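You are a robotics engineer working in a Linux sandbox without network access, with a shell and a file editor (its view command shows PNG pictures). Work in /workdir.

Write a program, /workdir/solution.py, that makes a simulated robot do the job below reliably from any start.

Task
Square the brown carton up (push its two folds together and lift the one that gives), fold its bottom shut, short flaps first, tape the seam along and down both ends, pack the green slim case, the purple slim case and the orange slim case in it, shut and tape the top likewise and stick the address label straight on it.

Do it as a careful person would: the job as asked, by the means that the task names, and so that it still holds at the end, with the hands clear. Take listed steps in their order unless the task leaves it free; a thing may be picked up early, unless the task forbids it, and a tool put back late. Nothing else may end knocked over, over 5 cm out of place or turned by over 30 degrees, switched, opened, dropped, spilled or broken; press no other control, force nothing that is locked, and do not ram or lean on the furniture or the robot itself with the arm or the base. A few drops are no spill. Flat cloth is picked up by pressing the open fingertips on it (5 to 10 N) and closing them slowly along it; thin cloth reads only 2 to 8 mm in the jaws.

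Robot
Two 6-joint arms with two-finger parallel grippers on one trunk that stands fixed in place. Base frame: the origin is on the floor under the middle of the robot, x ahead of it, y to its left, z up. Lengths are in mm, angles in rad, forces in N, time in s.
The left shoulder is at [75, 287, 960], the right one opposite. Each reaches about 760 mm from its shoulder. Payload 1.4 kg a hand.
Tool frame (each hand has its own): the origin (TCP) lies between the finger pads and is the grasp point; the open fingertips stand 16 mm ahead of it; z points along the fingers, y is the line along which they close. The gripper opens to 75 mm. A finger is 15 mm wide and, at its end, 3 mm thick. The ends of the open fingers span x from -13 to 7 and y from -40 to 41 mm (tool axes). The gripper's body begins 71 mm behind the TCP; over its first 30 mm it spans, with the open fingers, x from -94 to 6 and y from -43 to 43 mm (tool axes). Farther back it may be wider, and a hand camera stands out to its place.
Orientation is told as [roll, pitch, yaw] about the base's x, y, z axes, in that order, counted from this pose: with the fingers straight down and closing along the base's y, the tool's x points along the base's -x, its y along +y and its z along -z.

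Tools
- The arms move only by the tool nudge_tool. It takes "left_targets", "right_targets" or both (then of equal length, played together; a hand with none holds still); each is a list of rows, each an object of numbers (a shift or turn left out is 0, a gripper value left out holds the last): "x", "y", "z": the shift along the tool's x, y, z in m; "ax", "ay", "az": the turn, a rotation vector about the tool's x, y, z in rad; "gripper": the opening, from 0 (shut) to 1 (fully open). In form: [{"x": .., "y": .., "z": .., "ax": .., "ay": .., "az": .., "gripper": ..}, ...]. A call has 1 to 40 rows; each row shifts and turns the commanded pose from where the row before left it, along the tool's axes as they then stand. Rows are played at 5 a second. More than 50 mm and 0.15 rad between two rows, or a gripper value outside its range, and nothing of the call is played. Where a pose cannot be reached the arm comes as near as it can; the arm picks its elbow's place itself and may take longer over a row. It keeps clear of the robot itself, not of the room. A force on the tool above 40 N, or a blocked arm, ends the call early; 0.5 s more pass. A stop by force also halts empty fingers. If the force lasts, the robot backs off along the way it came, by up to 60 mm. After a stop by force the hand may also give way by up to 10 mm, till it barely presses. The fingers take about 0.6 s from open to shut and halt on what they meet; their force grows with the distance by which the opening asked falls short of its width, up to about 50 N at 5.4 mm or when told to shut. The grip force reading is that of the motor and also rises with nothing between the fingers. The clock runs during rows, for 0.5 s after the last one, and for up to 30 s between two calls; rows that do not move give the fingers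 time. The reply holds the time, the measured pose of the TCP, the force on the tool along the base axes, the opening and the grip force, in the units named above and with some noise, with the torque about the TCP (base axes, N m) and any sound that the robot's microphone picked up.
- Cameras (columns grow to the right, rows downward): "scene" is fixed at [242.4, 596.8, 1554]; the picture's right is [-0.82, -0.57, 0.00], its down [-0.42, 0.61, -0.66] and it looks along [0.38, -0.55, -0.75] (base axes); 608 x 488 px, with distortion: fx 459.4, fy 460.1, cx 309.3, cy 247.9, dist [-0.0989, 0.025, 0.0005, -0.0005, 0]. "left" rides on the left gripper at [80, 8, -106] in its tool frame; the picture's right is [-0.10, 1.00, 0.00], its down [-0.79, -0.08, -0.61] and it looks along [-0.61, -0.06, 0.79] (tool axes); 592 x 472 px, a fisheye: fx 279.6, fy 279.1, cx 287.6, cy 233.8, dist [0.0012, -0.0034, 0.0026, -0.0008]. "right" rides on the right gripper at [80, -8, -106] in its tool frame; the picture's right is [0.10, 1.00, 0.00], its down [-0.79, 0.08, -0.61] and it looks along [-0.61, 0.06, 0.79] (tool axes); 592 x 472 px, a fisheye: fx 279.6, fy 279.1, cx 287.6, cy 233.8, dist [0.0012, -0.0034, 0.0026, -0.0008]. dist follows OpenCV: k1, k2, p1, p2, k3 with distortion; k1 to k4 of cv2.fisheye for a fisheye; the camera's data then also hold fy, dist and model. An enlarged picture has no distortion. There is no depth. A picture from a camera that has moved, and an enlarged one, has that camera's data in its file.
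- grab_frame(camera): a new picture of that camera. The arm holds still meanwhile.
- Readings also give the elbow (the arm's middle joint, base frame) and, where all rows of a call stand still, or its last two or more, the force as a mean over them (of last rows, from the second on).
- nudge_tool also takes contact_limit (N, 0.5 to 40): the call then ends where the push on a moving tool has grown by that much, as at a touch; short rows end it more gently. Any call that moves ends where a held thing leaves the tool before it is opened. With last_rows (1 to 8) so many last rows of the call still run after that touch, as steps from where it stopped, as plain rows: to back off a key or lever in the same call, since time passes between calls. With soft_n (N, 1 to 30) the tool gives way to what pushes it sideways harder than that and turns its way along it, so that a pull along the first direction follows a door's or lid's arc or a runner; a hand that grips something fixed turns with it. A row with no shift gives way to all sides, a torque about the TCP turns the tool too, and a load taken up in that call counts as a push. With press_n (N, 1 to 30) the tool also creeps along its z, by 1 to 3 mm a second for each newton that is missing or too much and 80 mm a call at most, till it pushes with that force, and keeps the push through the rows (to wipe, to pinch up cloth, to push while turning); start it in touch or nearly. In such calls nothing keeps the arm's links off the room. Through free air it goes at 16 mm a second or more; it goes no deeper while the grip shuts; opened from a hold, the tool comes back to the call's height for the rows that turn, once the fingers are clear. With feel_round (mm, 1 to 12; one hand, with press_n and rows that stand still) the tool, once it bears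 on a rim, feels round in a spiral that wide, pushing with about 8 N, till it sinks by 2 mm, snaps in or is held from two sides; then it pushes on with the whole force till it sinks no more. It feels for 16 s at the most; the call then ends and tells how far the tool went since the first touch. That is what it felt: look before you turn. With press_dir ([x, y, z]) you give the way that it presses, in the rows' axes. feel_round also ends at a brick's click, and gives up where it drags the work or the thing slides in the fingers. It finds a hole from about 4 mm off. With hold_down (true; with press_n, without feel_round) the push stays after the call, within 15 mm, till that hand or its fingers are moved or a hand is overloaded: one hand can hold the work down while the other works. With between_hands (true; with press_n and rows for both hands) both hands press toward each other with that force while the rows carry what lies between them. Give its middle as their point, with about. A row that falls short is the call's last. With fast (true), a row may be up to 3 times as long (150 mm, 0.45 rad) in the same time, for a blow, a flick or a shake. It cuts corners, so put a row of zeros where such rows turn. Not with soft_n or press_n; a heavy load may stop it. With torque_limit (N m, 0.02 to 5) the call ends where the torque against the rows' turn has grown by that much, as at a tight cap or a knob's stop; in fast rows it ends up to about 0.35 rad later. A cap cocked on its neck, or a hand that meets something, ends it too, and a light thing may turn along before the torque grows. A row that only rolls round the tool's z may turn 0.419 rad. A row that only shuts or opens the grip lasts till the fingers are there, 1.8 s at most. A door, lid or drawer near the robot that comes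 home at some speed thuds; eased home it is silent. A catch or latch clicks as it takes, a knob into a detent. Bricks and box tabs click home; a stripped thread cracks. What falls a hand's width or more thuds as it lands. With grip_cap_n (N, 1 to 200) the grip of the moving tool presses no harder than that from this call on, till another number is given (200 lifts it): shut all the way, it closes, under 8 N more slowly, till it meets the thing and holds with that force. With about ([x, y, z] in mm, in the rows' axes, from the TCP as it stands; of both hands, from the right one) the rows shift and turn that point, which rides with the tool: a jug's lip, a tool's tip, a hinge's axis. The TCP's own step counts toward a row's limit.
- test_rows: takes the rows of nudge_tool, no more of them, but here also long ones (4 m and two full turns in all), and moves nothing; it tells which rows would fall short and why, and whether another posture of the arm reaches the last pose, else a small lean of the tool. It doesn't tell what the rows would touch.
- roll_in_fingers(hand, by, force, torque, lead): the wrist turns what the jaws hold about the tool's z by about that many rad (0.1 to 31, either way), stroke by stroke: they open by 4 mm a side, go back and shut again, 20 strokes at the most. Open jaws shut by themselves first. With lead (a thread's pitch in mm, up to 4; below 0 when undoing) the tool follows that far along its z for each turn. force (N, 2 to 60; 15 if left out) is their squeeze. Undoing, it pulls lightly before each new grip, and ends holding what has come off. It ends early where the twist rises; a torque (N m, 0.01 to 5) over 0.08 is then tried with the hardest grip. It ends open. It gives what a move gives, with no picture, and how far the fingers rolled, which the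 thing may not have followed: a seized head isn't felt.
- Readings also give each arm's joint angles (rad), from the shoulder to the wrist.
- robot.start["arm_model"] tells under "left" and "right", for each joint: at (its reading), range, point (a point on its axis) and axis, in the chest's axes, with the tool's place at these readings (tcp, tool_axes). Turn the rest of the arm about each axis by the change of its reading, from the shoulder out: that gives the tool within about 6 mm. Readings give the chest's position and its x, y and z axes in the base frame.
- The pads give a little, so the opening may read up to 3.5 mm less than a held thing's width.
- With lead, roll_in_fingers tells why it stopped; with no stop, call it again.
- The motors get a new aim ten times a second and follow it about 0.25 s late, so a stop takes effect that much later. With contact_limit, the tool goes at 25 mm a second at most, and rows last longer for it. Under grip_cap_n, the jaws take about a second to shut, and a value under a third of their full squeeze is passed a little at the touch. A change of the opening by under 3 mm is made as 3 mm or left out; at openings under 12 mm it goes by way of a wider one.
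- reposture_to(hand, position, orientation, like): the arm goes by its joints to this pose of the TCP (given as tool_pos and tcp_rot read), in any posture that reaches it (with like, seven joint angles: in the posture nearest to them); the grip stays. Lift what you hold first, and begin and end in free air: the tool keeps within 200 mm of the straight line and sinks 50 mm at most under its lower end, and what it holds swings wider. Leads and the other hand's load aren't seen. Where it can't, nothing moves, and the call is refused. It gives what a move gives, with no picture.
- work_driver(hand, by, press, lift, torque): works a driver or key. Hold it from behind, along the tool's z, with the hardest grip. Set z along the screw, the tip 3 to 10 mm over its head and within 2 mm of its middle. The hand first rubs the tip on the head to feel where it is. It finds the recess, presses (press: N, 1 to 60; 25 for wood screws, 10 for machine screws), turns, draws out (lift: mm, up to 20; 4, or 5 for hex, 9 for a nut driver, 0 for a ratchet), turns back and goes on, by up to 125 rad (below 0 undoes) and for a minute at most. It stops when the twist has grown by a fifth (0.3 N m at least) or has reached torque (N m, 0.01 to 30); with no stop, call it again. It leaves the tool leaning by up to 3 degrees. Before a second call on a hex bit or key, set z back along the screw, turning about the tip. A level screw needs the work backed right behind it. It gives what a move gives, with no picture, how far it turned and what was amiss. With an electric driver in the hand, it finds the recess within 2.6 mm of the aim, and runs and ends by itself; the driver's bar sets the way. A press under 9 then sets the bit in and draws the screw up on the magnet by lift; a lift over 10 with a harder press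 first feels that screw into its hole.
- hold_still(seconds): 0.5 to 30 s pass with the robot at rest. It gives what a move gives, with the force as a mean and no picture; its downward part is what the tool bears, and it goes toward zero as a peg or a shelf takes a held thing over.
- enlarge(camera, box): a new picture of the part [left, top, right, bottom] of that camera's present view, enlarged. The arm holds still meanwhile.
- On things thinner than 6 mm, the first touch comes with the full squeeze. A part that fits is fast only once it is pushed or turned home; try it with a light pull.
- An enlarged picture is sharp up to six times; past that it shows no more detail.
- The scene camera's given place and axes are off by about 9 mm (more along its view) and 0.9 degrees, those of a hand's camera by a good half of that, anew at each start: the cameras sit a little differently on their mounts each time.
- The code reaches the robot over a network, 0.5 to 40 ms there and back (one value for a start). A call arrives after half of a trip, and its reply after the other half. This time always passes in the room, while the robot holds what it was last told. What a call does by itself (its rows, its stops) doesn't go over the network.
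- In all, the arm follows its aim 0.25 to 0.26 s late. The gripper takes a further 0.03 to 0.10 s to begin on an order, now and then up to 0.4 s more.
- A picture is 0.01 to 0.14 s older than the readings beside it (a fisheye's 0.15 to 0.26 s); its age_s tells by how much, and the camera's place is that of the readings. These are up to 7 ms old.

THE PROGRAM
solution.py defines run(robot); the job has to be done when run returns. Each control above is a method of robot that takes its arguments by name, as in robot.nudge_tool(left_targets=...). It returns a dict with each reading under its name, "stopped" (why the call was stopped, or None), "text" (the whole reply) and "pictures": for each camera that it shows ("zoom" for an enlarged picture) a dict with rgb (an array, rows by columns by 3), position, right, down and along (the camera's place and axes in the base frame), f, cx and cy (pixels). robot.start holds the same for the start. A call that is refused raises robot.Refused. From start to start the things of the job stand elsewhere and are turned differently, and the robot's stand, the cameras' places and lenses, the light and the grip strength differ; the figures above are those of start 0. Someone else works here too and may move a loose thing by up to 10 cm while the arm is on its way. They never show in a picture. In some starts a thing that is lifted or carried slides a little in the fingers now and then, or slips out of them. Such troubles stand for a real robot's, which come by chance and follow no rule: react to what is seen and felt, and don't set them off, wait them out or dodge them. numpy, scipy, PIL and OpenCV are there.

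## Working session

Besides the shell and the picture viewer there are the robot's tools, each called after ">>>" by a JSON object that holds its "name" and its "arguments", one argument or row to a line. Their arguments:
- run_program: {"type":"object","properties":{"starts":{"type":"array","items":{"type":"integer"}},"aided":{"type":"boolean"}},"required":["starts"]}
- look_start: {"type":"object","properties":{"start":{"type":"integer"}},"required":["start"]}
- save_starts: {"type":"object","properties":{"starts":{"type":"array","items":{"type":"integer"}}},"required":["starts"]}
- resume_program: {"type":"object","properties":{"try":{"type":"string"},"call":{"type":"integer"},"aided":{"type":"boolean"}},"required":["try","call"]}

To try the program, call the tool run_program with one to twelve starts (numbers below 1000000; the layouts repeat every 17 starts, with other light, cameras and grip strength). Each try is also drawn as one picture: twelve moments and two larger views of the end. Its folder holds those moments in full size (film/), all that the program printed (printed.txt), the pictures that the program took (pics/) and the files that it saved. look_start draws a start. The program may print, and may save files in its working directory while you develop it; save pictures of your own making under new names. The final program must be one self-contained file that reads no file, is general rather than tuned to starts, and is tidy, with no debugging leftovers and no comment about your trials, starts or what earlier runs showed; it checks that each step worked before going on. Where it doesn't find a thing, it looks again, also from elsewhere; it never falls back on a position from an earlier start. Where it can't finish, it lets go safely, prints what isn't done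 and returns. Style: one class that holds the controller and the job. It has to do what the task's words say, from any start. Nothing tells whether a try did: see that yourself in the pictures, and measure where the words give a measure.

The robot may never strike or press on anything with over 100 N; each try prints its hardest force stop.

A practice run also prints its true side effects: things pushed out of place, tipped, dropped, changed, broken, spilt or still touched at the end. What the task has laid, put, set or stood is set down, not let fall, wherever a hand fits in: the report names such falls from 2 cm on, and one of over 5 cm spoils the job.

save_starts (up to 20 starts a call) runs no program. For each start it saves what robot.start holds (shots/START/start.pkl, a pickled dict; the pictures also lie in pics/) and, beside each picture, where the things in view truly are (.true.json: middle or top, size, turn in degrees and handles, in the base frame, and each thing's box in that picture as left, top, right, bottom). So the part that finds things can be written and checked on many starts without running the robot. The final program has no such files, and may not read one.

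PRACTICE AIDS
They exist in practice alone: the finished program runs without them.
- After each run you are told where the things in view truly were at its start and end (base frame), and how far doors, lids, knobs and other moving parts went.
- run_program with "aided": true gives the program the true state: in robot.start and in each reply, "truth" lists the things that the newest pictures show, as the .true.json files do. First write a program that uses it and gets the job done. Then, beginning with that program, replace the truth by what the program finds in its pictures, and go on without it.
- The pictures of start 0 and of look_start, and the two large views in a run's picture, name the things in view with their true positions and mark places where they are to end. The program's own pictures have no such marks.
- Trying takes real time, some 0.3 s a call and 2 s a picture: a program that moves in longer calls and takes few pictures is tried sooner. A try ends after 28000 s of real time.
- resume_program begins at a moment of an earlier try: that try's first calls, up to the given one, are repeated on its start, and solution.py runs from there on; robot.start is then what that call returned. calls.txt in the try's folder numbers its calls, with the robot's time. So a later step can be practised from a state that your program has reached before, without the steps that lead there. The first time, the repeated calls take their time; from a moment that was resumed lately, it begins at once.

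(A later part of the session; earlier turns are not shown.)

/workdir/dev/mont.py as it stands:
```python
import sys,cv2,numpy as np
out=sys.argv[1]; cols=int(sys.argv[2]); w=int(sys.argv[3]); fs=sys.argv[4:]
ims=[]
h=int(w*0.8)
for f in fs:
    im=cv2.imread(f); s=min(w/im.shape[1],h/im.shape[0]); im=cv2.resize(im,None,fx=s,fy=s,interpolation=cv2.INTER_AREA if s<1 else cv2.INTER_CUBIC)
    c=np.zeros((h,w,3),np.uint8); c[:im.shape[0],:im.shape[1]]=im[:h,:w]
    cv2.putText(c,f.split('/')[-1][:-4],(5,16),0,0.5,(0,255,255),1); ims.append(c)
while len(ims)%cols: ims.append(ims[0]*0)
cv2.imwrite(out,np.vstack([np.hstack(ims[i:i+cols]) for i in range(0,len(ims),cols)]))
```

>>> {"name": "run_program", "arguments": {
  "starts": [17,18,19,6,9,11,12,14],
  "aided": true
}}

```text
start 17: the program ran to its end; ended at 1874 s after 1441 calls; force stops 0; side effects: none; picture: runs/103_start17/film.png
truly, at the start (base frame, mm): brown carton middle [535.0, 235.0, 742.0], turned -90.0 degrees; green slim case middle [399.0, -202.0, 759.0], turned -61.0 degrees; brown carton inside top [490.0, 235.0, 828.0], turned -90.0 degrees; purple slim case middle [501.0, -175.0, 759.0], turned -90.0 degrees; orange slim case middle [604.0, -195.0, 759.0], turned 71.0 degrees; address label middle [705.0, -180.0, 815.0], turned -90.0 degrees; brown carton front bottom flap middle [441.0, 235.0, 742.0], turned to 0.0 degrees (shut 90.0, open 0.0); brown carton left bottom flap middle [445.0, 260.0, 749.0], turned to 0.0 degrees (shut 90.0, open 0.0); brown carton back bottom flap middle [441.0, 65.0, 752.0], turned to 0.0 degrees (shut 90.0, open 0.0); brown carton left wall middle [535.0, 260.0, 749.0], turned to 2.0 degrees (shut 90.0, open 0.0); brown carton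 back wall middle [535.0, 65.0, 752.0], turned to 178.0 degrees (shut 90.0, open 0.0); brown carton left top flap middle [625.0, 260.0, 749.0], turned to 0.0 degrees (shut 90.0, open 0.0); brown carton front top flap middle [629.0, 235.0, 742.0], turned to 0.0 degrees (shut 90.0, open 0.0); brown carton back top flap middle [629.0, 65.0, 752.0], turned to 0.0 degrees (shut 90.0, open 0.0); red tape gun middle [569.0, 484.0, 769.0], turned 10.0 degrees
truly, at the end (base frame, mm): brown carton middle [393.0, 139.0, 792.0], turned 29.0 degrees; address label middle [705.0, -180.0, 815.0], turned -90.0 degrees; brown carton left top flap middle [375.0, 29.0, 839.0], turned to 89.9 degrees (shut 90.0, open 0.0); brown carton front top flap middle [414.0, 101.0, 843.0], turned to 90.2 degrees (shut 90.0, open 0.0); brown carton left wall middle [337.0, 8.0, 792.0], turned to 90.2 degrees (shut 90.0, open 0.0); brown carton back top flap middle [456.0, 24.0, 843.0], turned to 89.8 degrees (shut 90.0, open 0.0); brown carton back wall middle [477.0, -13.0, 792.0], turned to 89.8 degrees (shut 90.0, open 0.0); brown carton right top flap middle [495.0, 96.0, 839.0], turned to 89.9 degrees (shut 90.0, open 0.0); red tape gun middle [559.0, 486.0, 769.0], turned 12.0 degrees; brown carton right wall middle [532.0, 117.0, 792.0], turned to 90.2 degrees (shut 90.0, open 0.0)
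truly, parts that move: brown carton front bottom flap turns from 90 (shut) to 0 (open) degrees: 0 at the start, -1.6 to 90.3 on the way, 90 at the end; brown carton left bottom flap turns from 90 (shut) to 0 (open) degrees: 0 at the start, -0.3 to 114 on the way, 89.7 at the end; brown carton back bottom flap turns from 90 (shut) to 0 (open) degrees: 0 at the start, -3.3 to 90.2 on the way, 90 at the end; brown carton left wall turns from 90 (shut) to 0 (open) degrees: 2 at the start, 2 to 135 on the way, 90.2 at the end; brown carton back wall turns from 90 (shut) to 0 (open) degrees: 178 at the start, 45 to 178 on the way, 89.8 at the end; brown carton left top flap turns from 90 (shut) to 0 (open) degrees: 0 at the start, -1.6 to 120.7 on the way, 89.9 at the end; brown carton front top flap turns from 90 (shut) to 0 (open) degrees: 0 at the start, -2.7 to 90.3 on the way, 90.2 at the end; brown carton back top flap turns from 90 (shut) to 0 (open) degrees: 0 at the start, -1.6 to 90.3 on the way, 89.8 at the end
Trouble: the tape has a gap.
Trouble: the tape has a gap.
Trouble: the tape has a gap.
Trouble: the tape has a gap.
Not done: shutting and taping the top, sticking the label on.

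start 18: the program ran to its end; ended at 653 s after 439 calls; force stops 3, the hardest at 48 N; side effects: none; picture: runs/103_start18/film.png
truly, at the start (base frame, mm): brown carton middle [450.0, 197.0, 742.0], turned -86.0 degrees; green slim case middle [240.0, -240.0, 759.0], turned -87.0 degrees; brown carton inside top [405.0, 193.0, 828.0], turned -86.0 degrees; purple slim case middle [324.0, -247.0, 759.0], turned -86.0 degrees; orange slim case middle [419.0, -191.0, 759.0], turned -74.0 degrees; address label middle [542.0, -197.0, 815.0], turned -119.0 degrees; brown carton front bottom flap middle [356.0, 190.0, 742.0], turned to 0.0 degrees (shut 90.0, open 0.0); brown carton back bottom flap middle [369.0, 20.0, 752.0], turned to 0.0 degrees (shut 90.0, open 0.0); brown carton left bottom flap middle [358.0, 215.0, 749.0], turned to 0.0 degrees (shut 90.0, open 0.0); brown carton left wall middle [448.0, 222.0, 749.0], turned to 2.0 degrees (shut 90.0, open 0.0); brown carton back wall middle [462.0, 27.0, 752.0], turned to 178.0 degrees (shut 90.0, open 0.0); brown carton left top flap middle [537.0, 229.0, 749.0], turned to 0.0 degrees (shut 90.0, open 0.0); brown carton front top flap middle [543.0, 204.0, 742.0], turned to 0.0 degrees (shut 90.0, open 0.0); brown carton back top flap middle [556.0, 34.0, 752.0], turned to 0.0 degrees (shut 90.0, open 0.0); label feeder middle [565.0, -210.0, 777.0], turned -119.0 degrees; leaflet middle [734.0, 108.0, 873.0], turned -89.0 degrees
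truly, at the end (base frame, mm): brown carton middle [675.0, 659.0, 876.0], turned -153.0 degrees; green slim case middle [240.0, -240.0, 759.0], turned -87.0 degrees; brown carton inside top [715.0, 581.0, 921.0], turned -153.0 degrees; purple slim case middle [324.0, -247.0, 759.0], turned -86.0 degrees; orange slim case middle [416.0, -197.0, 759.0], turned -72.0 degrees; address label middle [542.0, -197.0, 815.0], turned -119.0 degrees; red tape gun middle [502.0, 440.0, 769.0], turned 19.0 degrees; label feeder middle [565.0, -210.0, 777.0], turned -119.0 degrees; brown carton right wall middle [615.0, 530.0, 876.0], turned to 89.9 degrees (shut 90.0, open 0.0)
truly, parts that move: brown carton front bottom flap turns from 90 (shut) to 0 (open) degrees: 0 at the start, -1.4 to 90.3 on the way, 51 at the end; brown carton back bottom flap turns from 90 (shut) to 0 (open) degrees: 0 at the start, -2.3 to 90.3 on the way, 51.6 at the end; brown carton left bottom flap turns from 90 (shut) to 0 (open) degrees: 0 at the start, -0.4 to 112.3 on the way, 87.4 at the end; brown carton left wall turns from 90 (shut) to 0 (open) degrees: 2 at the start, 2 to 135 on the way, 90 at the end; brown carton back wall turns from 90 (shut) to 0 (open) degrees: 178 at the start, 45 to 178 on the way, 90.1 at the end; brown carton left top flap turns from 90 (shut) to 0 (open) degrees: 0 at the start, 0 to 0.4 on the way, 0.4 at the end; brown carton front top flap turns from 90 (shut) to 0 (open) degrees: 0 at the start, -2.8 to 17.8 on the way, 6 at the end; brown carton back top flap turns from 90 (shut) to 0 (open) degrees: 0 at the start, -8.4 to 8 on the way, 0.1 at the end
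Trouble: the arms were stopped: stopped in row 3 (left hand): the arm was blocked; the commanded pose is now the measured one.
Trouble in letting go: the arms were stopped: stopped in row 6 (left hand): the force on the tool passed its limit at 48 N (the readings are from after the stop); the commanded pose is now the measured one.
Trouble in letting go: the arms were stopped: stopped in row 5 (left hand): the force on the tool passed its limit at 46 N (the readings are from after the stop); the commanded pose is now the measured one.
Trouble in letting go: the arms were stopped: stopped in row 5 (left hand): the force on the tool passed its limit at 46 N (the readings are from after the stop); the commanded pose is now the measured one.
Trouble: the tape gun was not found.
Trouble: the carton is not as it should be.
Trouble: the carton is not as it should be.
Not done: shutting and taping the bottom, turning the carton over, packing the cases, shutting and taping the top, sticking the label on.

start 19: the program ran to its end; ended at 747 s after 528 calls; force stops 0; side effects: none; picture: runs/103_start19/film.png
truly, at the start (base frame, mm): brown carton middle [356.0, 221.0, 742.0], turned -66.0 degrees; green slim case middle [278.0, -229.0, 759.0], turned -87.0 degrees; brown carton inside top [316.0, 202.0, 828.0], turned -66.0 degrees; purple slim case middle [351.0, -175.0, 759.0], turned -90.0 degrees; orange slim case middle [428.0, -169.0, 759.0], turned 81.0 degrees; address label middle [542.0, -159.0, 815.0], turned -107.0 degrees; brown carton back bottom flap middle [340.0, 27.0, 752.0], turned to 0.0 degrees (shut 90.0, open 0.0); brown carton front bottom flap middle [271.0, 182.0, 742.0], turned to 0.0 degrees (shut 90.0, open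 0.0); brown carton left bottom flap middle [264.0, 206.0, 749.0], turned to 0.0 degrees (shut 90.0, open 0.0); brown carton back wall middle [426.0, 66.0, 752.0], turned to 178.0 degrees (shut 90.0, open 0.0); brown carton left wall middle [346.0, 243.0, 749.0], turned to 2.0 degrees (shut 90.0, open 0.0); brown carton back top flap middle [512.0, 104.0, 752.0], turned to 0.0 degrees (shut 90.0, open 0.0); brown carton left top flap middle [428.0, 280.0, 749.0], turned to 0.0 degrees (shut 90.0, open 0.0); brown carton front top flap middle [442.0, 259.0, 742.0], turned to 0.0 degrees (shut 90.0, open 0.0); label feeder middle [566.0, -167.0, 777.0], turned -107.0 degrees; leaflet middle [690.0, 188.0, 873.0], turned -84.0 degrees
truly, at the end (base frame, mm): brown carton middle [392.0, 127.0, 876.0], turned -147.0 degrees; green slim case middle [278.0, -229.0, 759.0], turned -87.0 degrees; brown carton inside top [439.0, 54.0, 921.0], turned -147.0 degrees; purple slim case middle [351.0, -175.0, 759.0], turned -90.0 degrees; orange slim case middle [428.0, -169.0, 759.0], turned 81.0 degrees; address label middle [542.0, -159.0, 815.0], turned -107.0 degrees; brown carton right wall middle [345.0, -7.0, 876.0], turned to 89.7 degrees (shut 90.0, open 0.0); brown carton right bottom flap middle [381.0, 16.0, 923.0], turned to 89.9 degrees (shut 90.0, open 0.0); brown carton back bottom flap middle [462.0, 17.0, 927.0], turned to 90.1 degrees (shut 90.0, open 0.0); brown carton right top flap middle [346.0, -7.0, 787.0], turned to 1.1 degrees (shut 90.0, open 0.0); brown carton back wall middle [486.0, -19.0, 876.0], turned to 90.3 degrees (shut 90.0, open 0.0); brown carton front bottom flap middle [415.0, 91.0, 927.0], turned to 90.2 degrees (shut 90.0, open 0.0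); red tape gun middle [428.0, 492.0, 769.0], turned -1.0 degrees; brown carton front top flap middle [391.0, 127.0, 783.0], turned to -1.0 degrees (shut 90.0, open 0.0); brown carton back top flap middle [485.0, -18.0, 783.0], turned to 1.5 degrees (shut 90.0, open 0.0); label feeder middle [566.0, -167.0, 777.0], turned -107.0 degrees
truly, parts that move: brown carton back bottom flap turns from 90 (shut) to 0 (open) degrees: 0 at the start, -2.3 to 90.3 on the way, 90.1 at the end; brown carton front bottom flap turns from 90 (shut) to 0 (open) degrees: 0 at the start, -1.4 to 90.3 on the way, 90.2 at the end; brown carton left bottom flap turns from 90 (shut) to 0 (open) degrees: 0 at the start, -0.8 to 115.1 on the way, 89.9 at the end; brown carton back wall turns from 90 (shut) to 0 (open) degrees: 178 at the start, 45 to 178 on the way, 90.3 at the end; brown carton left wall turns from 90 (shut) to 0 (open) degrees: 2 at the start, 2 to 135 on the way, 89.7 at the end; brown carton back top flap turns from 90 (shut) to 0 (open) degrees: 0 at the start, -1.3 to 8 on the way, 1.5 at the end; brown carton left top flap turns from 90 (shut) to 0 (open) degrees: 0 at the start, 0 to 0.1 on the way, 0 at the end; brown carton front top flap turns from 90 (shut) to 0 (open) degrees: 0 at the start, -5.9 to 3.4 on the way, -1 at the end
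Trouble: a hand missed its flap.
Trouble: a hand missed its flap.
Trouble: a hand missed its flap.
Trouble: a hand missed its flap.
Not done: packing the cases, shutting and taping the top, sticking the label on.

start 6: the program ran to its end; ended at 1260 s after 922 calls; force stops 0; side effects: none; picture: runs/103_start6/film.png
truly, at the start (base frame, mm): brown carton middle [514.0, 188.0, 742.0], turned -97.0 degrees; green slim case middle [299.0, -258.0, 759.0], turned -104.0 degrees; brown carton inside top [470.0, 194.0, 828.0], turned -97.0 degrees; purple slim case middle [405.0, -214.0, 759.0], turned -85.0 degrees; orange slim case middle [536.0, -206.0, 759.0], turned -105.0 degrees; address label middle [666.0, -165.0, 815.0], turned -115.0 degrees; brown carton back bottom flap middle [400.0, 31.0, 752.0], turned to 0.0 degrees (shut 90.0, open 0.0); brown carton right bottom flap middle [401.0, 6.0, 745.0], turned to -0.0 degrees (shut 90.0, open 0.0); brown carton front bottom flap middle [421.0, 200.0, 742.0], turned to 0.0 degrees (shut 90.0, open 0.0); brown carton left bottom flap middle [428.0, 224.0, 749.0], turned to 0.0 degrees (shut 90.0, open 0.0); brown carton back wall middle [493.0, 20.0, 752.0], turned to 178.0 degrees (shut 90.0, open 0.0); brown carton left wall middle [517.0, 213.0, 749.0], turned to 2.0 degrees (shut 90.0, open 0.0); brown carton back top flap middle [586.0, 8.0, 752.0], turned to 0.0 degrees (shut 90.0, open 0.0); brown carton front top flap middle [607.0, 177.0, 742.0], turned to 0.0 degrees (shut 90.0, open 0.0); brown carton left top flap middle [606.0, 202.0, 749.0], turned to 0.0 degrees (shut 90.0, open 0.0); label feeder middle [689.0, -176.0, 777.0], turned -115.0 degrees
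truly, at the end (base frame, mm): brown carton middle [350.0, 149.0, 792.0], turned 24.0 degrees; address label middle [371.0, 107.0, 845.0], turned -65.0 degrees; brown carton front top flap middle [367.0, 110.0, 843.0], turned to 90.1 degrees (shut 90.0, open 0.0); red tape gun middle [437.0, 494.0, 769.0], turned 22.0 degrees; brown carton left top flap middle [322.0, 42.0, 839.0], turned to 89.8 degrees (shut 90.0, open 0.0); brown carton back top flap middle [404.0, 30.0, 843.0], turned to 90.0 degrees (shut 90.0, open 0.0); brown carton left wall middle [283.0, 25.0, 792.0], turned to 89.5 degrees (shut 90.0, open 0.0); brown carton back wall middle [421.0, -9.0, 792.0], turned to 90.5 degrees (shut 90.0, open 0.0); brown carton right top flap middle [448.0, 97.0, 839.0], turned to 89.8 degrees (shut 90.0, open 0.0); brown carton front bottom flap middle [367.0, 110.0, 742.0], turned to 90.0 degrees (shut 90.0, open 0.0); brown carton right wall middle [488.0, 115.0, 792.0], turned to 89.5 degrees (shut 90.0, open 0.0)
truly, parts that move: brown carton back bottom flap turns from 90 (shut) to 0 (open) degrees: 0 at the start, -2.6 to 90.3 on the way, 90 at the end; brown carton right bottom flap turns from 90 (shut) to 0 (open) degrees: -0 at the start, -0.4 to 120.9 on the way, 89.7 at the end; brown carton front bottom flap turns from 90 (shut) to 0 (open) degrees: 0 at the start, -1.5 to 90.3 on the way, 90 at the end; brown carton left bottom flap turns from 90 (shut) to 0 (open) degrees: 0 at the start, -1.3 to 115 on the way, 89.7 at the end; brown carton back wall turns from 90 (shut) to 0 (open) degrees: 178 at the start, 45 to 178 on the way, 90.5 at the end; brown carton left wall turns from 90 (shut) to 0 (open) degrees: 2 at the start, 2 to 135 on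 the way, 89.5 at the end; brown carton back top flap turns from 90 (shut) to 0 (open) degrees: 0 at the start, -1.5 to 90.3 on the way, 90 at the end; brown carton front top flap turns from 90 (shut) to 0 (open) degrees: 0 at the start, -2.4 to 90.3 on the way, 90.1 at the end
The carton is packed, taped and labelled.

start 9: the program ran to its end; ended at 1755 s after 1321 calls; force stops 0; side effects: none; picture: runs/103_start9/film.png
truly, at the start (base frame, mm): brown carton middle [520.0, 156.0, 742.0], turned -117.0 degrees; green slim case middle [353.0, -253.0, 759.0], turned -96.0 degrees; brown carton inside top [480.0, 176.0, 828.0], turned -117.0 degrees; purple slim case middle [445.0, -263.0, 759.0], turned -79.0 degrees; orange slim case middle [582.0, -227.0, 759.0], turned -90.0 degrees; address label middle [727.0, -215.0, 815.0], turned -111.0 degrees; brown carton back bottom flap middle [358.0, 48.0, 752.0], turned to 0.0 degrees (shut 90.0, open 0.0); brown carton right bottom flap middle [350.0, 24.0, 745.0], turned to -0.0 degrees (shut 90.0, open 0.0); brown carton back wall middle [441.0, 5.0, 752.0], turned to 178.0 degrees (shut 90.0, open 0.0); brown carton right wall middle [429.0, -17.0, 745.0], turned to 2.0 degrees (shut 90.0, open 0.0); brown carton front bottom flap middle [436.0, 199.0, 742.0], turned to 0.0 degrees (shut 90.0, open 0.0); brown carton left bottom flap middle [451.0, 220.0, 749.0], turned to 0.0 degrees (shut 90.0, open 0.0); brown carton back top flap middle [524.0, -38.0, 752.0], turned to 0.0 degrees (shut 90.0, open 0.0); brown carton left wall middle [531.0, 178.0, 749.0], turned to 2.0 degrees (shut 90.0, open 0.0); brown carton front top flap middle [603.0, 113.0, 742.0], turned to 0.0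 degrees (shut 90.0, open 0.0); brown carton left top flap middle [611.0, 137.0, 749.0], turned to 0.0 degrees (shut 90.0, open 0.0)
truly, at the end (base frame, mm): brown carton middle [360.0, 149.0, 792.0], turned 24.0 degrees; address label middle [377.0, 109.0, 845.0], turned -68.0 degrees; brown carton front top flap middle [378.0, 109.0, 843.0], turned to 90.1 degrees (shut 90.0, open 0.0); brown carton left top flap middle [332.0, 42.0, 839.0], turned to 89.9 degrees (shut 90.0, open 0.0); brown carton back top flap middle [413.0, 29.0, 843.0], turned to 90.0 degrees (shut 90.0, open 0.0); brown carton left wall middle [293.0, 25.0, 792.0], turned to 89.9 degrees (shut 90.0, open 0.0); brown carton back wall middle [430.0, -10.0, 792.0], turned to 90.1 degrees (shut 90.0, open 0.0); brown carton right top flap middle [458.0, 97.0, 839.0], turned to 89.9 degrees (shut 90.0, open 0.0); brown carton front bottom flap middle [378.0, 109.0, 742.0], turned to 90.0 degrees (shut 90.0, open 0.0); brown carton right wall middle [498.0, 114.0, 792.0], turned to 89.9 degrees (shut 90.0, open 0.0)
truly, parts that move: brown carton back bottom flap turns from 90 (shut) to 0 (open) degrees: 0 at the start, -2.5 to 90.3 on the way, 90 at the end; brown carton right bottom flap turns from 90 (shut) to 0 (open) degrees: -0 at the start, -0 to 127.8 on the way, 89.7 at the end; brown carton back wall turns from 90 (shut) to 0 (open) degrees: 178 at the start, 45 to 178 on the way, 90.1 at the end; brown carton right wall turns from 90 (shut) to 0 (open) degrees: 2 at the start, 2 to 135 on the way, 89.9 at the end; brown carton front bottom flap turns from 90 (shut) to 0 (open) degrees: 0 at the start, -4.4 to 90.3 on the way, 90 at the end; brown carton left bottom flap turns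 from 90 (shut) to 0 (open) degrees: 0 at the start, -0.9 to 116.2 on the way, 89.7 at the end; brown carton back top flap turns from 90 (shut) to 0 (open) degrees: 0 at the start, -2.2 to 90.3 on the way, 90 at the end; brown carton left wall turns from 90 (shut) to 0 (open) degrees: 2 at the start, 2 to 135 on the way, 89.9 at the end
Trouble: the tape has a gap.
Trouble: the tape has a gap.
Trouble: the tape has a gap.
The carton is packed, taped and labelled.

start 11: the program ran to its end; ended at 1485 s after 1131 calls; force stops 0; side effects: none; picture: runs/103_start11/film.png
truly, at the start (base frame, mm): brown carton middle [562.0, 230.0, 742.0], turned -108.0 degrees; green slim case middle [343.0, -229.0, 759.0], turned -107.0 degrees; brown carton inside top [519.0, 244.0, 828.0], turned -108.0 degrees; purple slim case middle [451.0, -175.0, 759.0], turned -90.0 degrees; orange slim case middle [535.0, -175.0, 759.0], turned -90.0 degrees; address label middle [655.0, -180.0, 815.0], turned -90.0 degrees; brown carton right bottom flap middle [417.0, 72.0, 745.0], turned to -0.0 degrees (shut 90.0, open 0.0); brown carton back bottom flap middle [421.0, 97.0, 752.0], turned to 0.0 degrees (shut 90.0, open 0.0); brown carton right wall middle [503.0, 44.0, 745.0], turned to 2.0 degrees (shut 90.0, open 0.0); brown carton back wall middle [511.0, 68.0, 752.0], turned to 178.0 degrees (shut 90.0, open 0.0); brown carton front bottom flap middle [472.0, 259.0, 742.0], turned to 0.0 degrees (shut 90.0, open 0.0); brown carton back top flap middle [600.0, 40.0, 752.0], turned to 0.0 degrees (shut 90.0, open 0.0); brown carton left bottom flap middle [484.0, 281.0, 749.0], turned to 0.0 degrees (shut 90.0, open 0.0); label feeder middle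 [681.0, -180.0, 777.0], turned -90.0 degrees; brown carton left wall middle [569.0, 254.0, 749.0], turned to 2.0 degrees (shut 90.0, open 0.0)
truly, at the end (base frame, mm): brown carton middle [396.0, -22.0, 792.0], turned -154.0 degrees; green slim case middle [348.0, 117.0, 766.0], turned -154.0 degrees; purple slim case middle [410.0, 16.0, 766.0], turned -153.0 degrees; orange slim case middle [369.0, 59.0, 766.0], turned -152.0 degrees; address label middle [655.0, -180.0, 815.0], turned -90.0 degrees; brown carton back top flap middle [320.0, 132.0, 886.0], turned to 3.0 degrees (shut 90.0, open 0.0); brown carton front top flap middle [396.0, -23.0, 886.0], turned to -1.4 degrees (shut 90.0, open 0.0); brown carton right top flap middle [257.0, 6.0, 882.0], turned to -0.5 degrees (shut 90.0, open 0.0); brown carton back wall middle [319.0, 134.0, 792.0], turned to 90.0 degrees (shut 90.0, open 0.0); brown carton right wall middle [257.0, 6.0, 792.0], turned to 90.0 degrees (shut 90.0, open 0.0); brown carton left top flap middle [457.0, 105.0, 882.0], turned to 1.5 degrees (shut 90.0, open 0.0); brown carton back bottom flap middle [338.0, 95.0, 742.0], turned to 90.0 degrees (shut 90.0, open 0.0); red tape gun middle [510.0, 485.0, 769.0], turned 12.0 degrees; brown carton left wall middle [458.0, 106.0, 792.0], turned to 90.0 degrees (shut 90.0, open 0.0)
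truly, parts that move: brown carton right bottom flap turns from 90 (shut) to 0 (open) degrees: -0 at the start, -0 to 123 on the way, 89.7 at the end; brown carton back bottom flap turns from 90 (shut) to 0 (open) degrees: 0 at the start, -2.8 to 90.3 on the way, 90 at the end; brown carton right wall turns from 90 (shut) to 0 (open) degrees: 2 at the start, 2 to 135 on the way, 90 at the end; brown carton back wall turns from 90 (shut) to 0 (open) degrees: 178 at the start, 45 to 178 on the way, 90 at the end; brown carton front bottom flap turns from 90 (shut) to 0 (open) degrees: 0 at the start, -1.5 to 90.3 on the way, 90 at the end; brown carton back top flap turns from 90 (shut) to 0 (open) degrees: 0 at the start, -1.5 to 8.1 on the way, 3 at the end; brown carton left bottom flap turns from 90 (shut) to 0 (open) degrees: 0 at the start, -0.2 to 115.8 on the way, 89.7 at the end; brown carton left wall turns from 90 (shut) to 0 (open) degrees: 2 at the start, 2 to 135 on the way, 90 at the end
Trouble: the flat carton could not be slid into place.
Trouble: the tape gun slipped in the fingers.
Trouble: the tape did not take.
Trouble in letting go: the arms were stopped: stopped in row 10 (left hand): the arm was blocked (hand on something outside); the commanded pose is now the measured one.
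Trouble: the far flap did not fold.
Trouble: the far flap did not fold.
Trouble: the far flap did not fold.
Trouble: the far flap did not fold.
Not done: shutting and taping the top, sticking the label on.

start 12: the program ran to its end; ended at 773 s after 531 calls; force stops 0; side effects: none; picture: runs/103_start12/film.png
truly, at the start (base frame, mm): brown carton middle [471.0, 208.0, 742.0], turned -73.0 degrees; green slim case middle [318.0, -255.0, 759.0], turned 87.0 degrees; brown carton inside top [428.0, 195.0, 828.0], turned -73.0 degrees; purple slim case middle [437.0, -316.0, 759.0], turned -121.0 degrees; orange slim case middle [492.0, -133.0, 759.0], turned 26.0 degrees; address label middle [651.0, -179.0, 815.0], turned -50.0 degrees; brown carton front bottom flap middle [381.0, 181.0, 742.0], turned to 0.0 degrees (shut 90.0, open 0.0); brown carton left bottom flap middle [378.0, 206.0, 749.0], turned to 0.0 degrees (shut 90.0, open 0.0); brown carton back bottom flap middle [431.0, 18.0, 752.0], turned to 0.0 degrees (shut 90.0, open 0.0); brown carton right bottom flap middle [442.0, -5.0, 745.0], turned to -0.0 degrees (shut 90.0, open 0.0); brown carton left wall middle [464.0, 232.0, 749.0], turned to 2.0 degrees (shut 90.0, open 0.0); brown carton back wall middle [520.0, 45.0, 752.0], turned to 178.0 degrees (shut 90.0, open 0.0); brown carton left top flap middle [550.0, 258.0, 749.0], turned to 0.0 degrees (shut 90.0, open 0.0); brown carton front top flap middle [561.0, 235.0, 742.0], turned to 0.0 degrees (shut 90.0, open 0.0); brown carton back top flap middle [610.0, 73.0, 752.0], turned to 0.0 degrees (shut 90.0, open 0.0); label feeder middle [671.0, -162.0, 777.0], turned -50.0 degrees
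truly, at the end (base frame, mm): brown carton middle [480.0, 162.0, 876.0], turned -180.0 degrees; green slim case middle [318.0, -255.0, 759.0], turned 87.0 degrees; purple slim case middle [437.0, -316.0, 759.0], turned -121.0 degrees; orange slim case middle [492.0, -133.0, 759.0], turned 26.0 degrees; address label middle [651.0, -179.0, 815.0], turned -50.0 degrees; brown carton front bottom flap middle [480.0, 128.0, 954.0], turned to 51.9 degrees (shut 90.0, open 0.0); brown carton right wall middle [369.0, 74.0, 876.0], turned to 89.9 degrees (shut 90.0, open 0.0); brown carton right bottom flap middle [412.0, 75.0, 925.0], turned to 87.4 degrees (shut 90.0, open 0.0); brown carton back wall middle [481.0, -12.0, 876.0], turned to 90.1 degrees (shut 90.0, open 0.0); brown carton back bottom flap middle [481.0, 21.0, 955.0], turned to 49.3 degrees (shut 90.0, open 0.0); brown carton front top flap middle [480.0, 161.0, 783.0], turned to 1.5 degrees (shut 90.0, open 0.0); brown carton right top flap middle [370.0, 74.0, 787.0], turned to 1.1 degrees (shut 90.0, open 0.0); red tape gun middle [490.0, 496.0, 769.0], turned 20.0 degrees; brown carton back top flap middle [481.0, -11.0, 783.0], turned to 1.3 degrees (shut 90.0, open 0.0); brown carton left bottom flap middle [549.0, 76.0, 925.0], turned to 87.4 degrees (shut 90.0, open 0.0)
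truly, parts that move: brown carton front bottom flap turns from 90 (shut) to 0 (open) degrees: 0 at the start, -2.2 to 90.3 on the way, 51.9 at the end; brown carton left bottom flap turns from 90 (shut) to 0 (open) degrees: 0 at the start, -0.1 to 112.8 on the way, 87.4 at the end; brown carton back bottom flap turns from 90 (shut) to 0 (open) degrees: 0 at the start, -4.2 to 90.3 on the way, 49.3 at the end; brown carton right bottom flap turns from 90 (shut) to 0 (open) degrees: -0 at the start, -0.5 to 118.3 on the way, 87.4 at the end; brown carton left wall turns from 90 (shut) to 0 (open) degrees: 2 at the start, 2 to 133.5 on the way, 89.9 at the end; brown carton back wall turns from 90 (shut) to 0 (open) degrees: 178 at the start, 46.5 to 178 on the way, 90.1 at the end; brown carton left top flap turns from 90 (shut) to 0 (open) degrees: 0 at the start, 0 to 0 on the way, 0 at the end; brown carton front top flap turns from 90 (shut) to 0 (open) degrees: 0 at the start, -1.8 to 6.1 on the way, 1.5 at the end
Trouble: the arms were stopped: stopped in row 10 (left hand): the arm was blocked; the commanded pose is now the measured one.
Trouble in letting go: the arms were stopped: stopped in row 5 (left hand): the arm was blocked; the commanded pose is now the measured one.
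Trouble in letting go: the arms were stopped: stopped in row 5 (left hand): the arm was blocked; the commanded pose is now the measured one.
Trouble in letting go: the arms were stopped: stopped in row 5 (left hand): the arm was blocked; the commanded pose is now the measured one.
Trouble: the tape gun was not found.
Trouble: the arms were stopped: stopped in row 10 (left hand): the arm was blocked; the commanded pose is now the measured one.
Trouble in letting go: the arms were stopped: stopped in row 5 (left hand): the arm was blocked; the commanded pose is now the measured one.
Trouble in letting go: the arms were stopped: stopped in row 5 (left hand): the arm was blocked; the commanded pose is now the measured one.
Trouble in letting go: the arms were stopped: stopped in row 5 (left hand): the arm was blocked; the commanded pose is now the measured one.
Trouble: the tape gun was not found.
Not done: shutting and taping the bottom, turning the carton over, packing the cases, shutting and taping the top, sticking the label on.

start 14: the program ran to its end; ended at 1085 s after 829 calls; force stops 0; side effects: parcel orange on the floor; parcel orange was dropped, not set down; picture: runs/103_start14/film.png
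truly, at the start (base frame, mm): brown carton middle [473.0, 176.0, 742.0], turned -102.0 degrees; green slim case middle [363.0, -171.0, 759.0], turned 84.0 degrees; brown carton inside top [429.0, 185.0, 828.0], turned -102.0 degrees; purple slim case middle [458.0, -237.0, 759.0], turned -85.0 degrees; orange slim case middle [533.0, -243.0, 759.0], turned -90.0 degrees; address label middle [629.0, -176.0, 815.0], turned -72.0 degrees; brown carton back bottom flap middle [346.0, 29.0, 752.0], turned to 0.0 degrees (shut 90.0, open 0.0); brown carton front bottom flap middle [381.0, 195.0, 742.0], turned to 0.0 degrees (shut 90.0, open 0.0); brown carton left bottom flap middle [390.0, 219.0, 749.0], turned to 0.0 degrees (shut 90.0, open 0.0); brown carton back wall middle [438.0, 10.0, 752.0], turned to 178.0 degrees (shut 90.0, open 0.0); brown carton left wall middle [478.0, 200.0, 749.0], turned to 2.0 degrees (shut 90.0, open 0.0); brown carton back top flap middle [529.0, -10.0, 752.0], turned to 0.0 degrees (shut 90.0, open 0.0); brown carton front top flap middle [565.0, 156.0, 742.0], turned to 0.0 degrees (shut 90.0, open 0.0); brown carton left top flap middle [566.0, 182.0, 749.0], turned to 0.0 degrees (shut 90.0, open 0.0); label feeder middle [654.0, -168.0, 777.0], turned -72.0 degrees; red tape gun middle [525.0, 419.0, 769.0], turned 17.0 degrees
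truly, at the end (base frame, mm): brown carton middle [396.0, 115.0, 792.0], turned -2.0 degrees; green slim case middle [407.0, 87.0, 766.0], turned -3.0 degrees; purple slim case middle [411.0, -31.0, 766.0], turned 178.0 degrees; orange slim case middle [358.0, -216.0, 26.0], turned 133.0 degrees; address label middle [629.0, -176.0, 815.0], turned -72.0 degrees; brown carton back top flap middle [388.0, -58.0, 886.0], turned to 0.5 degrees (shut 90.0, open 0.0); brown carton left top flap middle [279.0, 33.0, 882.0], turned to -1.5 degrees (shut 90.0, open 0.0); brown carton front top flap middle [396.0, 115.0, 886.0], turned to -0.1 degrees (shut 90.0, open 0.0); brown carton back wall middle [388.0, -58.0, 792.0], turned to 90.0 degrees (shut 90.0, open 0.0); brown carton left wall middle [280.0, 33.0, 792.0], turned to 90.0 degrees (shut 90.0, open 0.0); red tape gun middle [511.0, 419.0, 769.0], turned 18.0 degrees; brown carton right top flap middle [505.0, 24.0, 882.0], turned to -1.4 degrees (shut 90.0, open 0.0); brown carton left bottom flap middle [323.0, 31.0, 746.0], turned to 89.8 degrees (shut 90.0, open 0.0); brown carton right wall middle [504.0, 23.0, 792.0], turned to 90.0 degrees (shut 90.0, open 0.0)
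truly, parts that move: brown carton back bottom flap turns from 90 (shut) to 0 (open) degrees: 0 at the start, -2.2 to 90.3 on the way, 90.1 at the end; brown carton front bottom flap turns from 90 (shut) to 0 (open) degrees: 0 at the start, -1.4 to 90.3 on the way, 90.1 at the end; brown carton left bottom flap turns from 90 (shut) to 0 (open) degrees: 0 at the start, -0.3 to 113.5 on the way, 89.8 at the end; brown carton back wall turns from 90 (shut) to 0 (open) degrees: 178 at the start, 45 to 178 on the way, 90 at the end; brown carton left wall turns from 90 (shut) to 0 (open) degrees: 2 at the start, 2 to 135 on the way, 90 at the end; brown carton back top flap turns from 90 (shut) to 0 (open) degrees: 0 at the start, -1.7 to 7.9 on the way, 0.5 at the end; brown carton front top flap turns from 90 (shut) to 0 (open) degrees: 0 at the start, -2.8 to 2.5 on the way, -0.1 at the end; brown carton left top flap turns from 90 (shut) to 0 (open) degrees: 0 at the start, -2.6 to 0.1 on the way, -1.5 at the end
Trouble: the orange case was not found.
Trouble: the orange case was not found.
Trouble: the orange case was not found.
Trouble: the orange case was not found.
Not done: packing the cases, shutting and taping the top, sticking the label on.
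```

```bash
cd /workdir; dev/S
```

```text
--- 103_start11
ERR #134 the flat carton could not be slid into place [drag_flat:952] TRUE [454,176,747,5]
201:set_up 
ERR #366 the tape gun slipped in the fingers [tape_near_end:1354, check_gun:1301] TRUE [396,71,876,25]
ERR #470 the tape did not take [tape_seam:1371, lay:1340] TRUE [396,58,876,24]
 #478>> stopped in row 10 (left hand): the arm was blocked (hand on something outside)
ERR #478 the arms were stopped: stopped in row 10 (left hand): the arm was blocked (hand on something outside) [lay_gun_down:1291] TRUE [630,157,876,-12]
683:seal 716:set_upright 
 #814>> the right forearm leant on something, up to 5 N
 #815>> the right forearm leant on something, up to 5 N
 #823>> the right forearm leant on something, up to 6 N
886:pack 
ERR #932 the far flap did not fold [fold_short_flaps:1193, fold:1175, fold_on:1188] TRUE [366,60,792,25]
ERR #986 the far flap did not fold [fold_short_flaps:1193, fold:1175, fold_on:1188] TRUE [364,58,792,26]
ERR #1042 the far flap did not fold [fold_short_flaps:1193, fold:1175, fold_on:1188] TRUE [362,56,792,25]
--- 103_start12
155:set_up 
 #337>> stopped in row 10 (left hand): the arm was blocked
ERR #337 the arms were stopped: stopped in row 10 (left hand): the arm was blocked [tape_near_end:1355] TRUE [404,50,876,20]
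 #339>> stopped in row 5 (left hand): the arm was blocked
ERR #339 the arms were stopped: stopped in row 5 (left hand): the arm was blocked [let_go:1731] TRUE [399,50,876,20]
 #341>> stopped in row 5 (left hand): the arm was blocked
ERR #341 the arms were stopped: stopped in row 5 (left hand): the arm was blocked [let_go:1731] TRUE [396,49,876,19]
 #343>> stopped in row 5 (left hand): the arm was blocked
ERR #343 the arms were stopped: stopped in row 5 (left hand): the arm was blocked [let_go:1731] TRUE [393,48,876,19]
spot tape gun None q0.00
spot tape gun None q-1.00
spot tape gun None q-0.00
spot tape gun None q-1.00
ERR #361 the tape gun was not found [slide_gun:1256, find:860] TRUE [476,91,876,2]
--- 103_start14
spot orange case None q0.48
spot orange case None q0.40
148:set_up 418:seal 452:set_upright 
 #547>> the right forearm leant on something, up to 5 N
 #548>> the right forearm leant on something, up to 5 N
 #557>> the right forearm leant on something, up to 6 N
spot orange case None q0.60
spot orange case None q0.99
spot orange case None q0.99
spot orange case None q-0.00
spot orange case None q0.00
spot orange case None q-0.00
spot orange case None q0.00
ERR #678 the orange case was not found [take_case:1531, come_to:877, find:860] TRUE [392,28,792,-3]
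--- 103_start17
 #147>> right hand out of reach: row 1 (row 1: the arm cant take that pose from this posture; short by 0.0 mm and 0.07 rad)
157:set_up 431:seal 467:set_upright 617:pack 
ERR #864 the tape has a gap [seal:1446] TRUE [441,60,792,27]
ERR #1042 the tape has a gap [seal:1446] TRUE [438,57,792,28]
ERR #1216 the tape has a gap [seal:1446] TRUE [432,53,792,27]
ERR #1408 the tape has a gap [seal:1446] TRUE [435,63,792,29]
1441:job 
--- 103_start18
134:set_up 
 #305>> stopped in row 3 (left hand): the arm was blocked
ERR #305 the arms were stopped: stopped in row 3 (left hand): the arm was blocked [tape_near_end:1358, lay:1331, roll:1321] TRUE [398,56,876,21]
 #313>> stopped in row 6 (left hand): the force on the tool passed its limit at 48 N (the readings are from after the stop)
ERR #313 the arms were stopped: stopped in row 6 (left hand): the force on the tool passed its limit at 48 N (the readings are from after the stop) [lay_gun_down:1291] TR
 #321>> stopped in row 5 (left hand): the force on the tool passed its limit at 46 N (the readings are from after the stop)
ERR #321 the arms were stopped: stopped in row 5 (left hand): the force on the tool passed its limit at 46 N (the readings are from after the stop) [lay_gun_down:1291] TR
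 #329>> stopped in row 5 (left hand): the force on the tool passed its limit at 46 N (the readings are from after the stop)
ERR #329 the arms were stopped: stopped in row 5 (left hand): the force on the tool passed its limit at 46 N (the readings are from after the stop) [lay_gun_down:1291] TR
spot tape gun None q-0.00
spot tape gun None q-1.00
spot tape gun None q-0.00
spot tape gun None q-1.00
ERR #347 the tape gun was not found [slide_gun:1256, find:860] TRUE [348,444,876,67]
--- 103_start19
137:set_up 405:seal 419:set_upright 
ERR #431 a hand missed its flap [carry:1111, grip_flaps:1086] TRUE [377,60,876,26]
ERR #451 a hand missed its flap [carry:1111, grip_flaps:1086] TRUE [398,58,876,29]
ERR #471 a hand missed its flap [carry:1111, grip_flaps:1086] TRUE [423,53,876,31]
ERR #491 a hand missed its flap [carry:1111, grip_flaps:1086] TRUE [442,49,876,33]
528:job 
--- 103_start6
136:set_up 426:seal 460:set_upright 
 #529>> the right forearm leant on something, up to 5 N
 #530>> the right forearm leant on something, up to 5 N
599:pack 845:seal 899:label 922:job 
--- 103_start9
135:set_up 
ERR #439 the tape has a gap [seal:1446] TRUE [398,64,876,25]
ERR #612 the tape has a gap [seal:1446] TRUE [388,52,876,22]
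ERR #807 the tape has a gap [seal:1446] TRUE [387,60,876,23]
837:seal 871:set_upright 
 #941>> the right forearm leant on something, up to 4 N
 #942>> the right forearm leant on something, up to 5 N
 #994>> the right forearm leant on something, up to 5 N
1000:pack 1243:seal 1297:label 1321:job 
```

```bash
cd /workdir
dev/T 103_start18 292 313 | cut -c1-110; dev/T 103_start12 333 340 | cut -c1-110
```

```text
#292 take_gun l p[389,384,799] e[-2,1,0] r[0,0,0] F[0,0,0] g60 m0.52
#294 take_gun l p[390,382,763] e[-1,-1,-1] r[0,0,0] F[0,0,0] g60 m0.52
#295 take_gun l p[390,382,763] e[-1,-1,-1] r[0,0,0] F[0,0,1] g22 m0.52
#296 fetch_gun l p[390,382,892] e[-1,-2,-2] r[-1,1,0] F[0,0,1] g22 m0.52
#297 tape_near_end l p[242,121,1002] e[-4,1,4] r[0,-1,0] F[2,-4,-3] g22 m0.35
    gun [-0.6  0.   3.8] q0.99
#299 tape_near_end l p[247,6,867] e[-6,3,-8] r[1,1,0] F[-1,2,2] g22 m0.30
#301 touch l p[273,12,870] e[0,0,-5] r[0,0,0] F[-3,5,4] g22 m0.31
#302 touch l p[276,15,870] e[-1,1,-5] r[0,0,0] F[-2,3,3] g22 m0.32
#303 touch l p[277,15,868] e[-5,0,-7] r[0,1,-1] F[-2,4,3] g22 m0.32
#304 touch l p[272,16,872] e[-5,2,-3] r[0,1,-1] F[4,-1,-2] g22 m0.32
  #305>> heard: rip
==   #305>> stopped in row 3 (left hand): the arm was blocked; the commanded pose is now the measured one
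#305 roll l p[247,-9,1046] e[0,0,0] r[0,0,0] F[0,0,-3] g22 m0.31
#305 roll r p[383,95,928] e[0,0,0] r[0,0,0] F[0,0,0] g0 m0.32
== ERR #305 the arms were stopped: stopped in row 3 (left hand): the arm was blocked; the commanded pose is no
#307 let_go l p[245,-10,1046] e[-1,-2,6] r[-1,0,0] F[0,1,-1] g22 m0.28
#307 let_go r p[387,97,936] e[3,2,5] r[1,0,0] F[0,0,-1] g12 m0.32
  #308>> heard: snap
#308 let_go l p[245,-5,1189] e[0,4,10] r[-2,-2,1] F[2,-4,-1] g22 m0.56
#309 retreat r p[385,99,1040] e[-2,2,1] r[-1,0,0] F[0,0,0] g12 m0.00
#310 park r p[264,-258,1031] e[-2,-1,9] r[-2,-1,0] F[2,2,-7] g0 m0.33
#312 lay_gun_down l p[417,371,957] e[30,-10,43] r[-1,-11,0] F[1,6,-18] g22 m0.44
==   #313>> stopped in row 6 (left hand): the force on the tool passed its limit at 48 N (the readings are fro
#313 lay_gun_down l p[420,372,940] e[0,0,0] r[0,0,0] F[0,-1,-4] g23 m0.54
== ERR #313 the arms were stopped: stopped in row 6 (left hand): the force on the tool passed its limit at 48 
#333 take_gun l p[389,380,765] e[-2,0,0] r[0,0,0] F[0,0,0] g22 m0.45
#334 fetch_gun l p[389,379,891] e[-2,-1,-4] r[0,1,0] F[-1,0,2] g22 m0.45
#335 tape_near_end l p[242,118,1002] e[-1,0,3] r[0,-2,-1] F[1,-2,-1] g22 m0.35
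    gun [-7.1  0.   2.8] q0.98
==   #337>> stopped in row 10 (left hand): the arm was blocked; the commanded pose is now the measured one
#337 tape_near_end l p[220,-25,1038] e[0,0,0] r[0,0,0] F[0,0,-4] g22 m0.28
== ERR #337 the arms were stopped: stopped in row 10 (left hand): the arm was blocked; the commanded pose is n
==   #339>> stopped in row 5 (left hand): the arm was blocked; the commanded pose is now the measured one
#339 let_go l p[222,-24,1026] e[0,0,0] r[0,0,0] F[0,0,-4] g22 m0.26
#339 let_go r p[380,95,944] e[0,0,0] r[0,0,0] F[0,0,0] g12 m0.36
== ERR #339 the arms were stopped: stopped in row 5 (left hand): the arm was blocked; the commanded pose is no
==   #341>> stopped in row 5 (left hand): the arm was blocked; the commanded pose is now the measured one
```

```bash
cd /workdir; ls runs/103_start18/film | tr '\n' ' '; python3 dev/mont.py dev/a.png 3 500 $(ls runs/103_start18/p30[0-5]_scene.png | tail -1) $(ls runs/103_start12/p34[4-9]_scene.png | head -1) $(ls runs/103_start18/p33[0-9]_scene.png | head -1)
```

```text
00_0s.png 01_80s.png 02_192s.png 03_270s.png 04_334s.png 05_398s.png 06_450s.png 07_533s.png 08_574s.png 09_596s.png 10_624s.png 11_653s.png ls: cannot access 'runs/103_start18/p30[0-5]_scene.png': No such file or directory
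```

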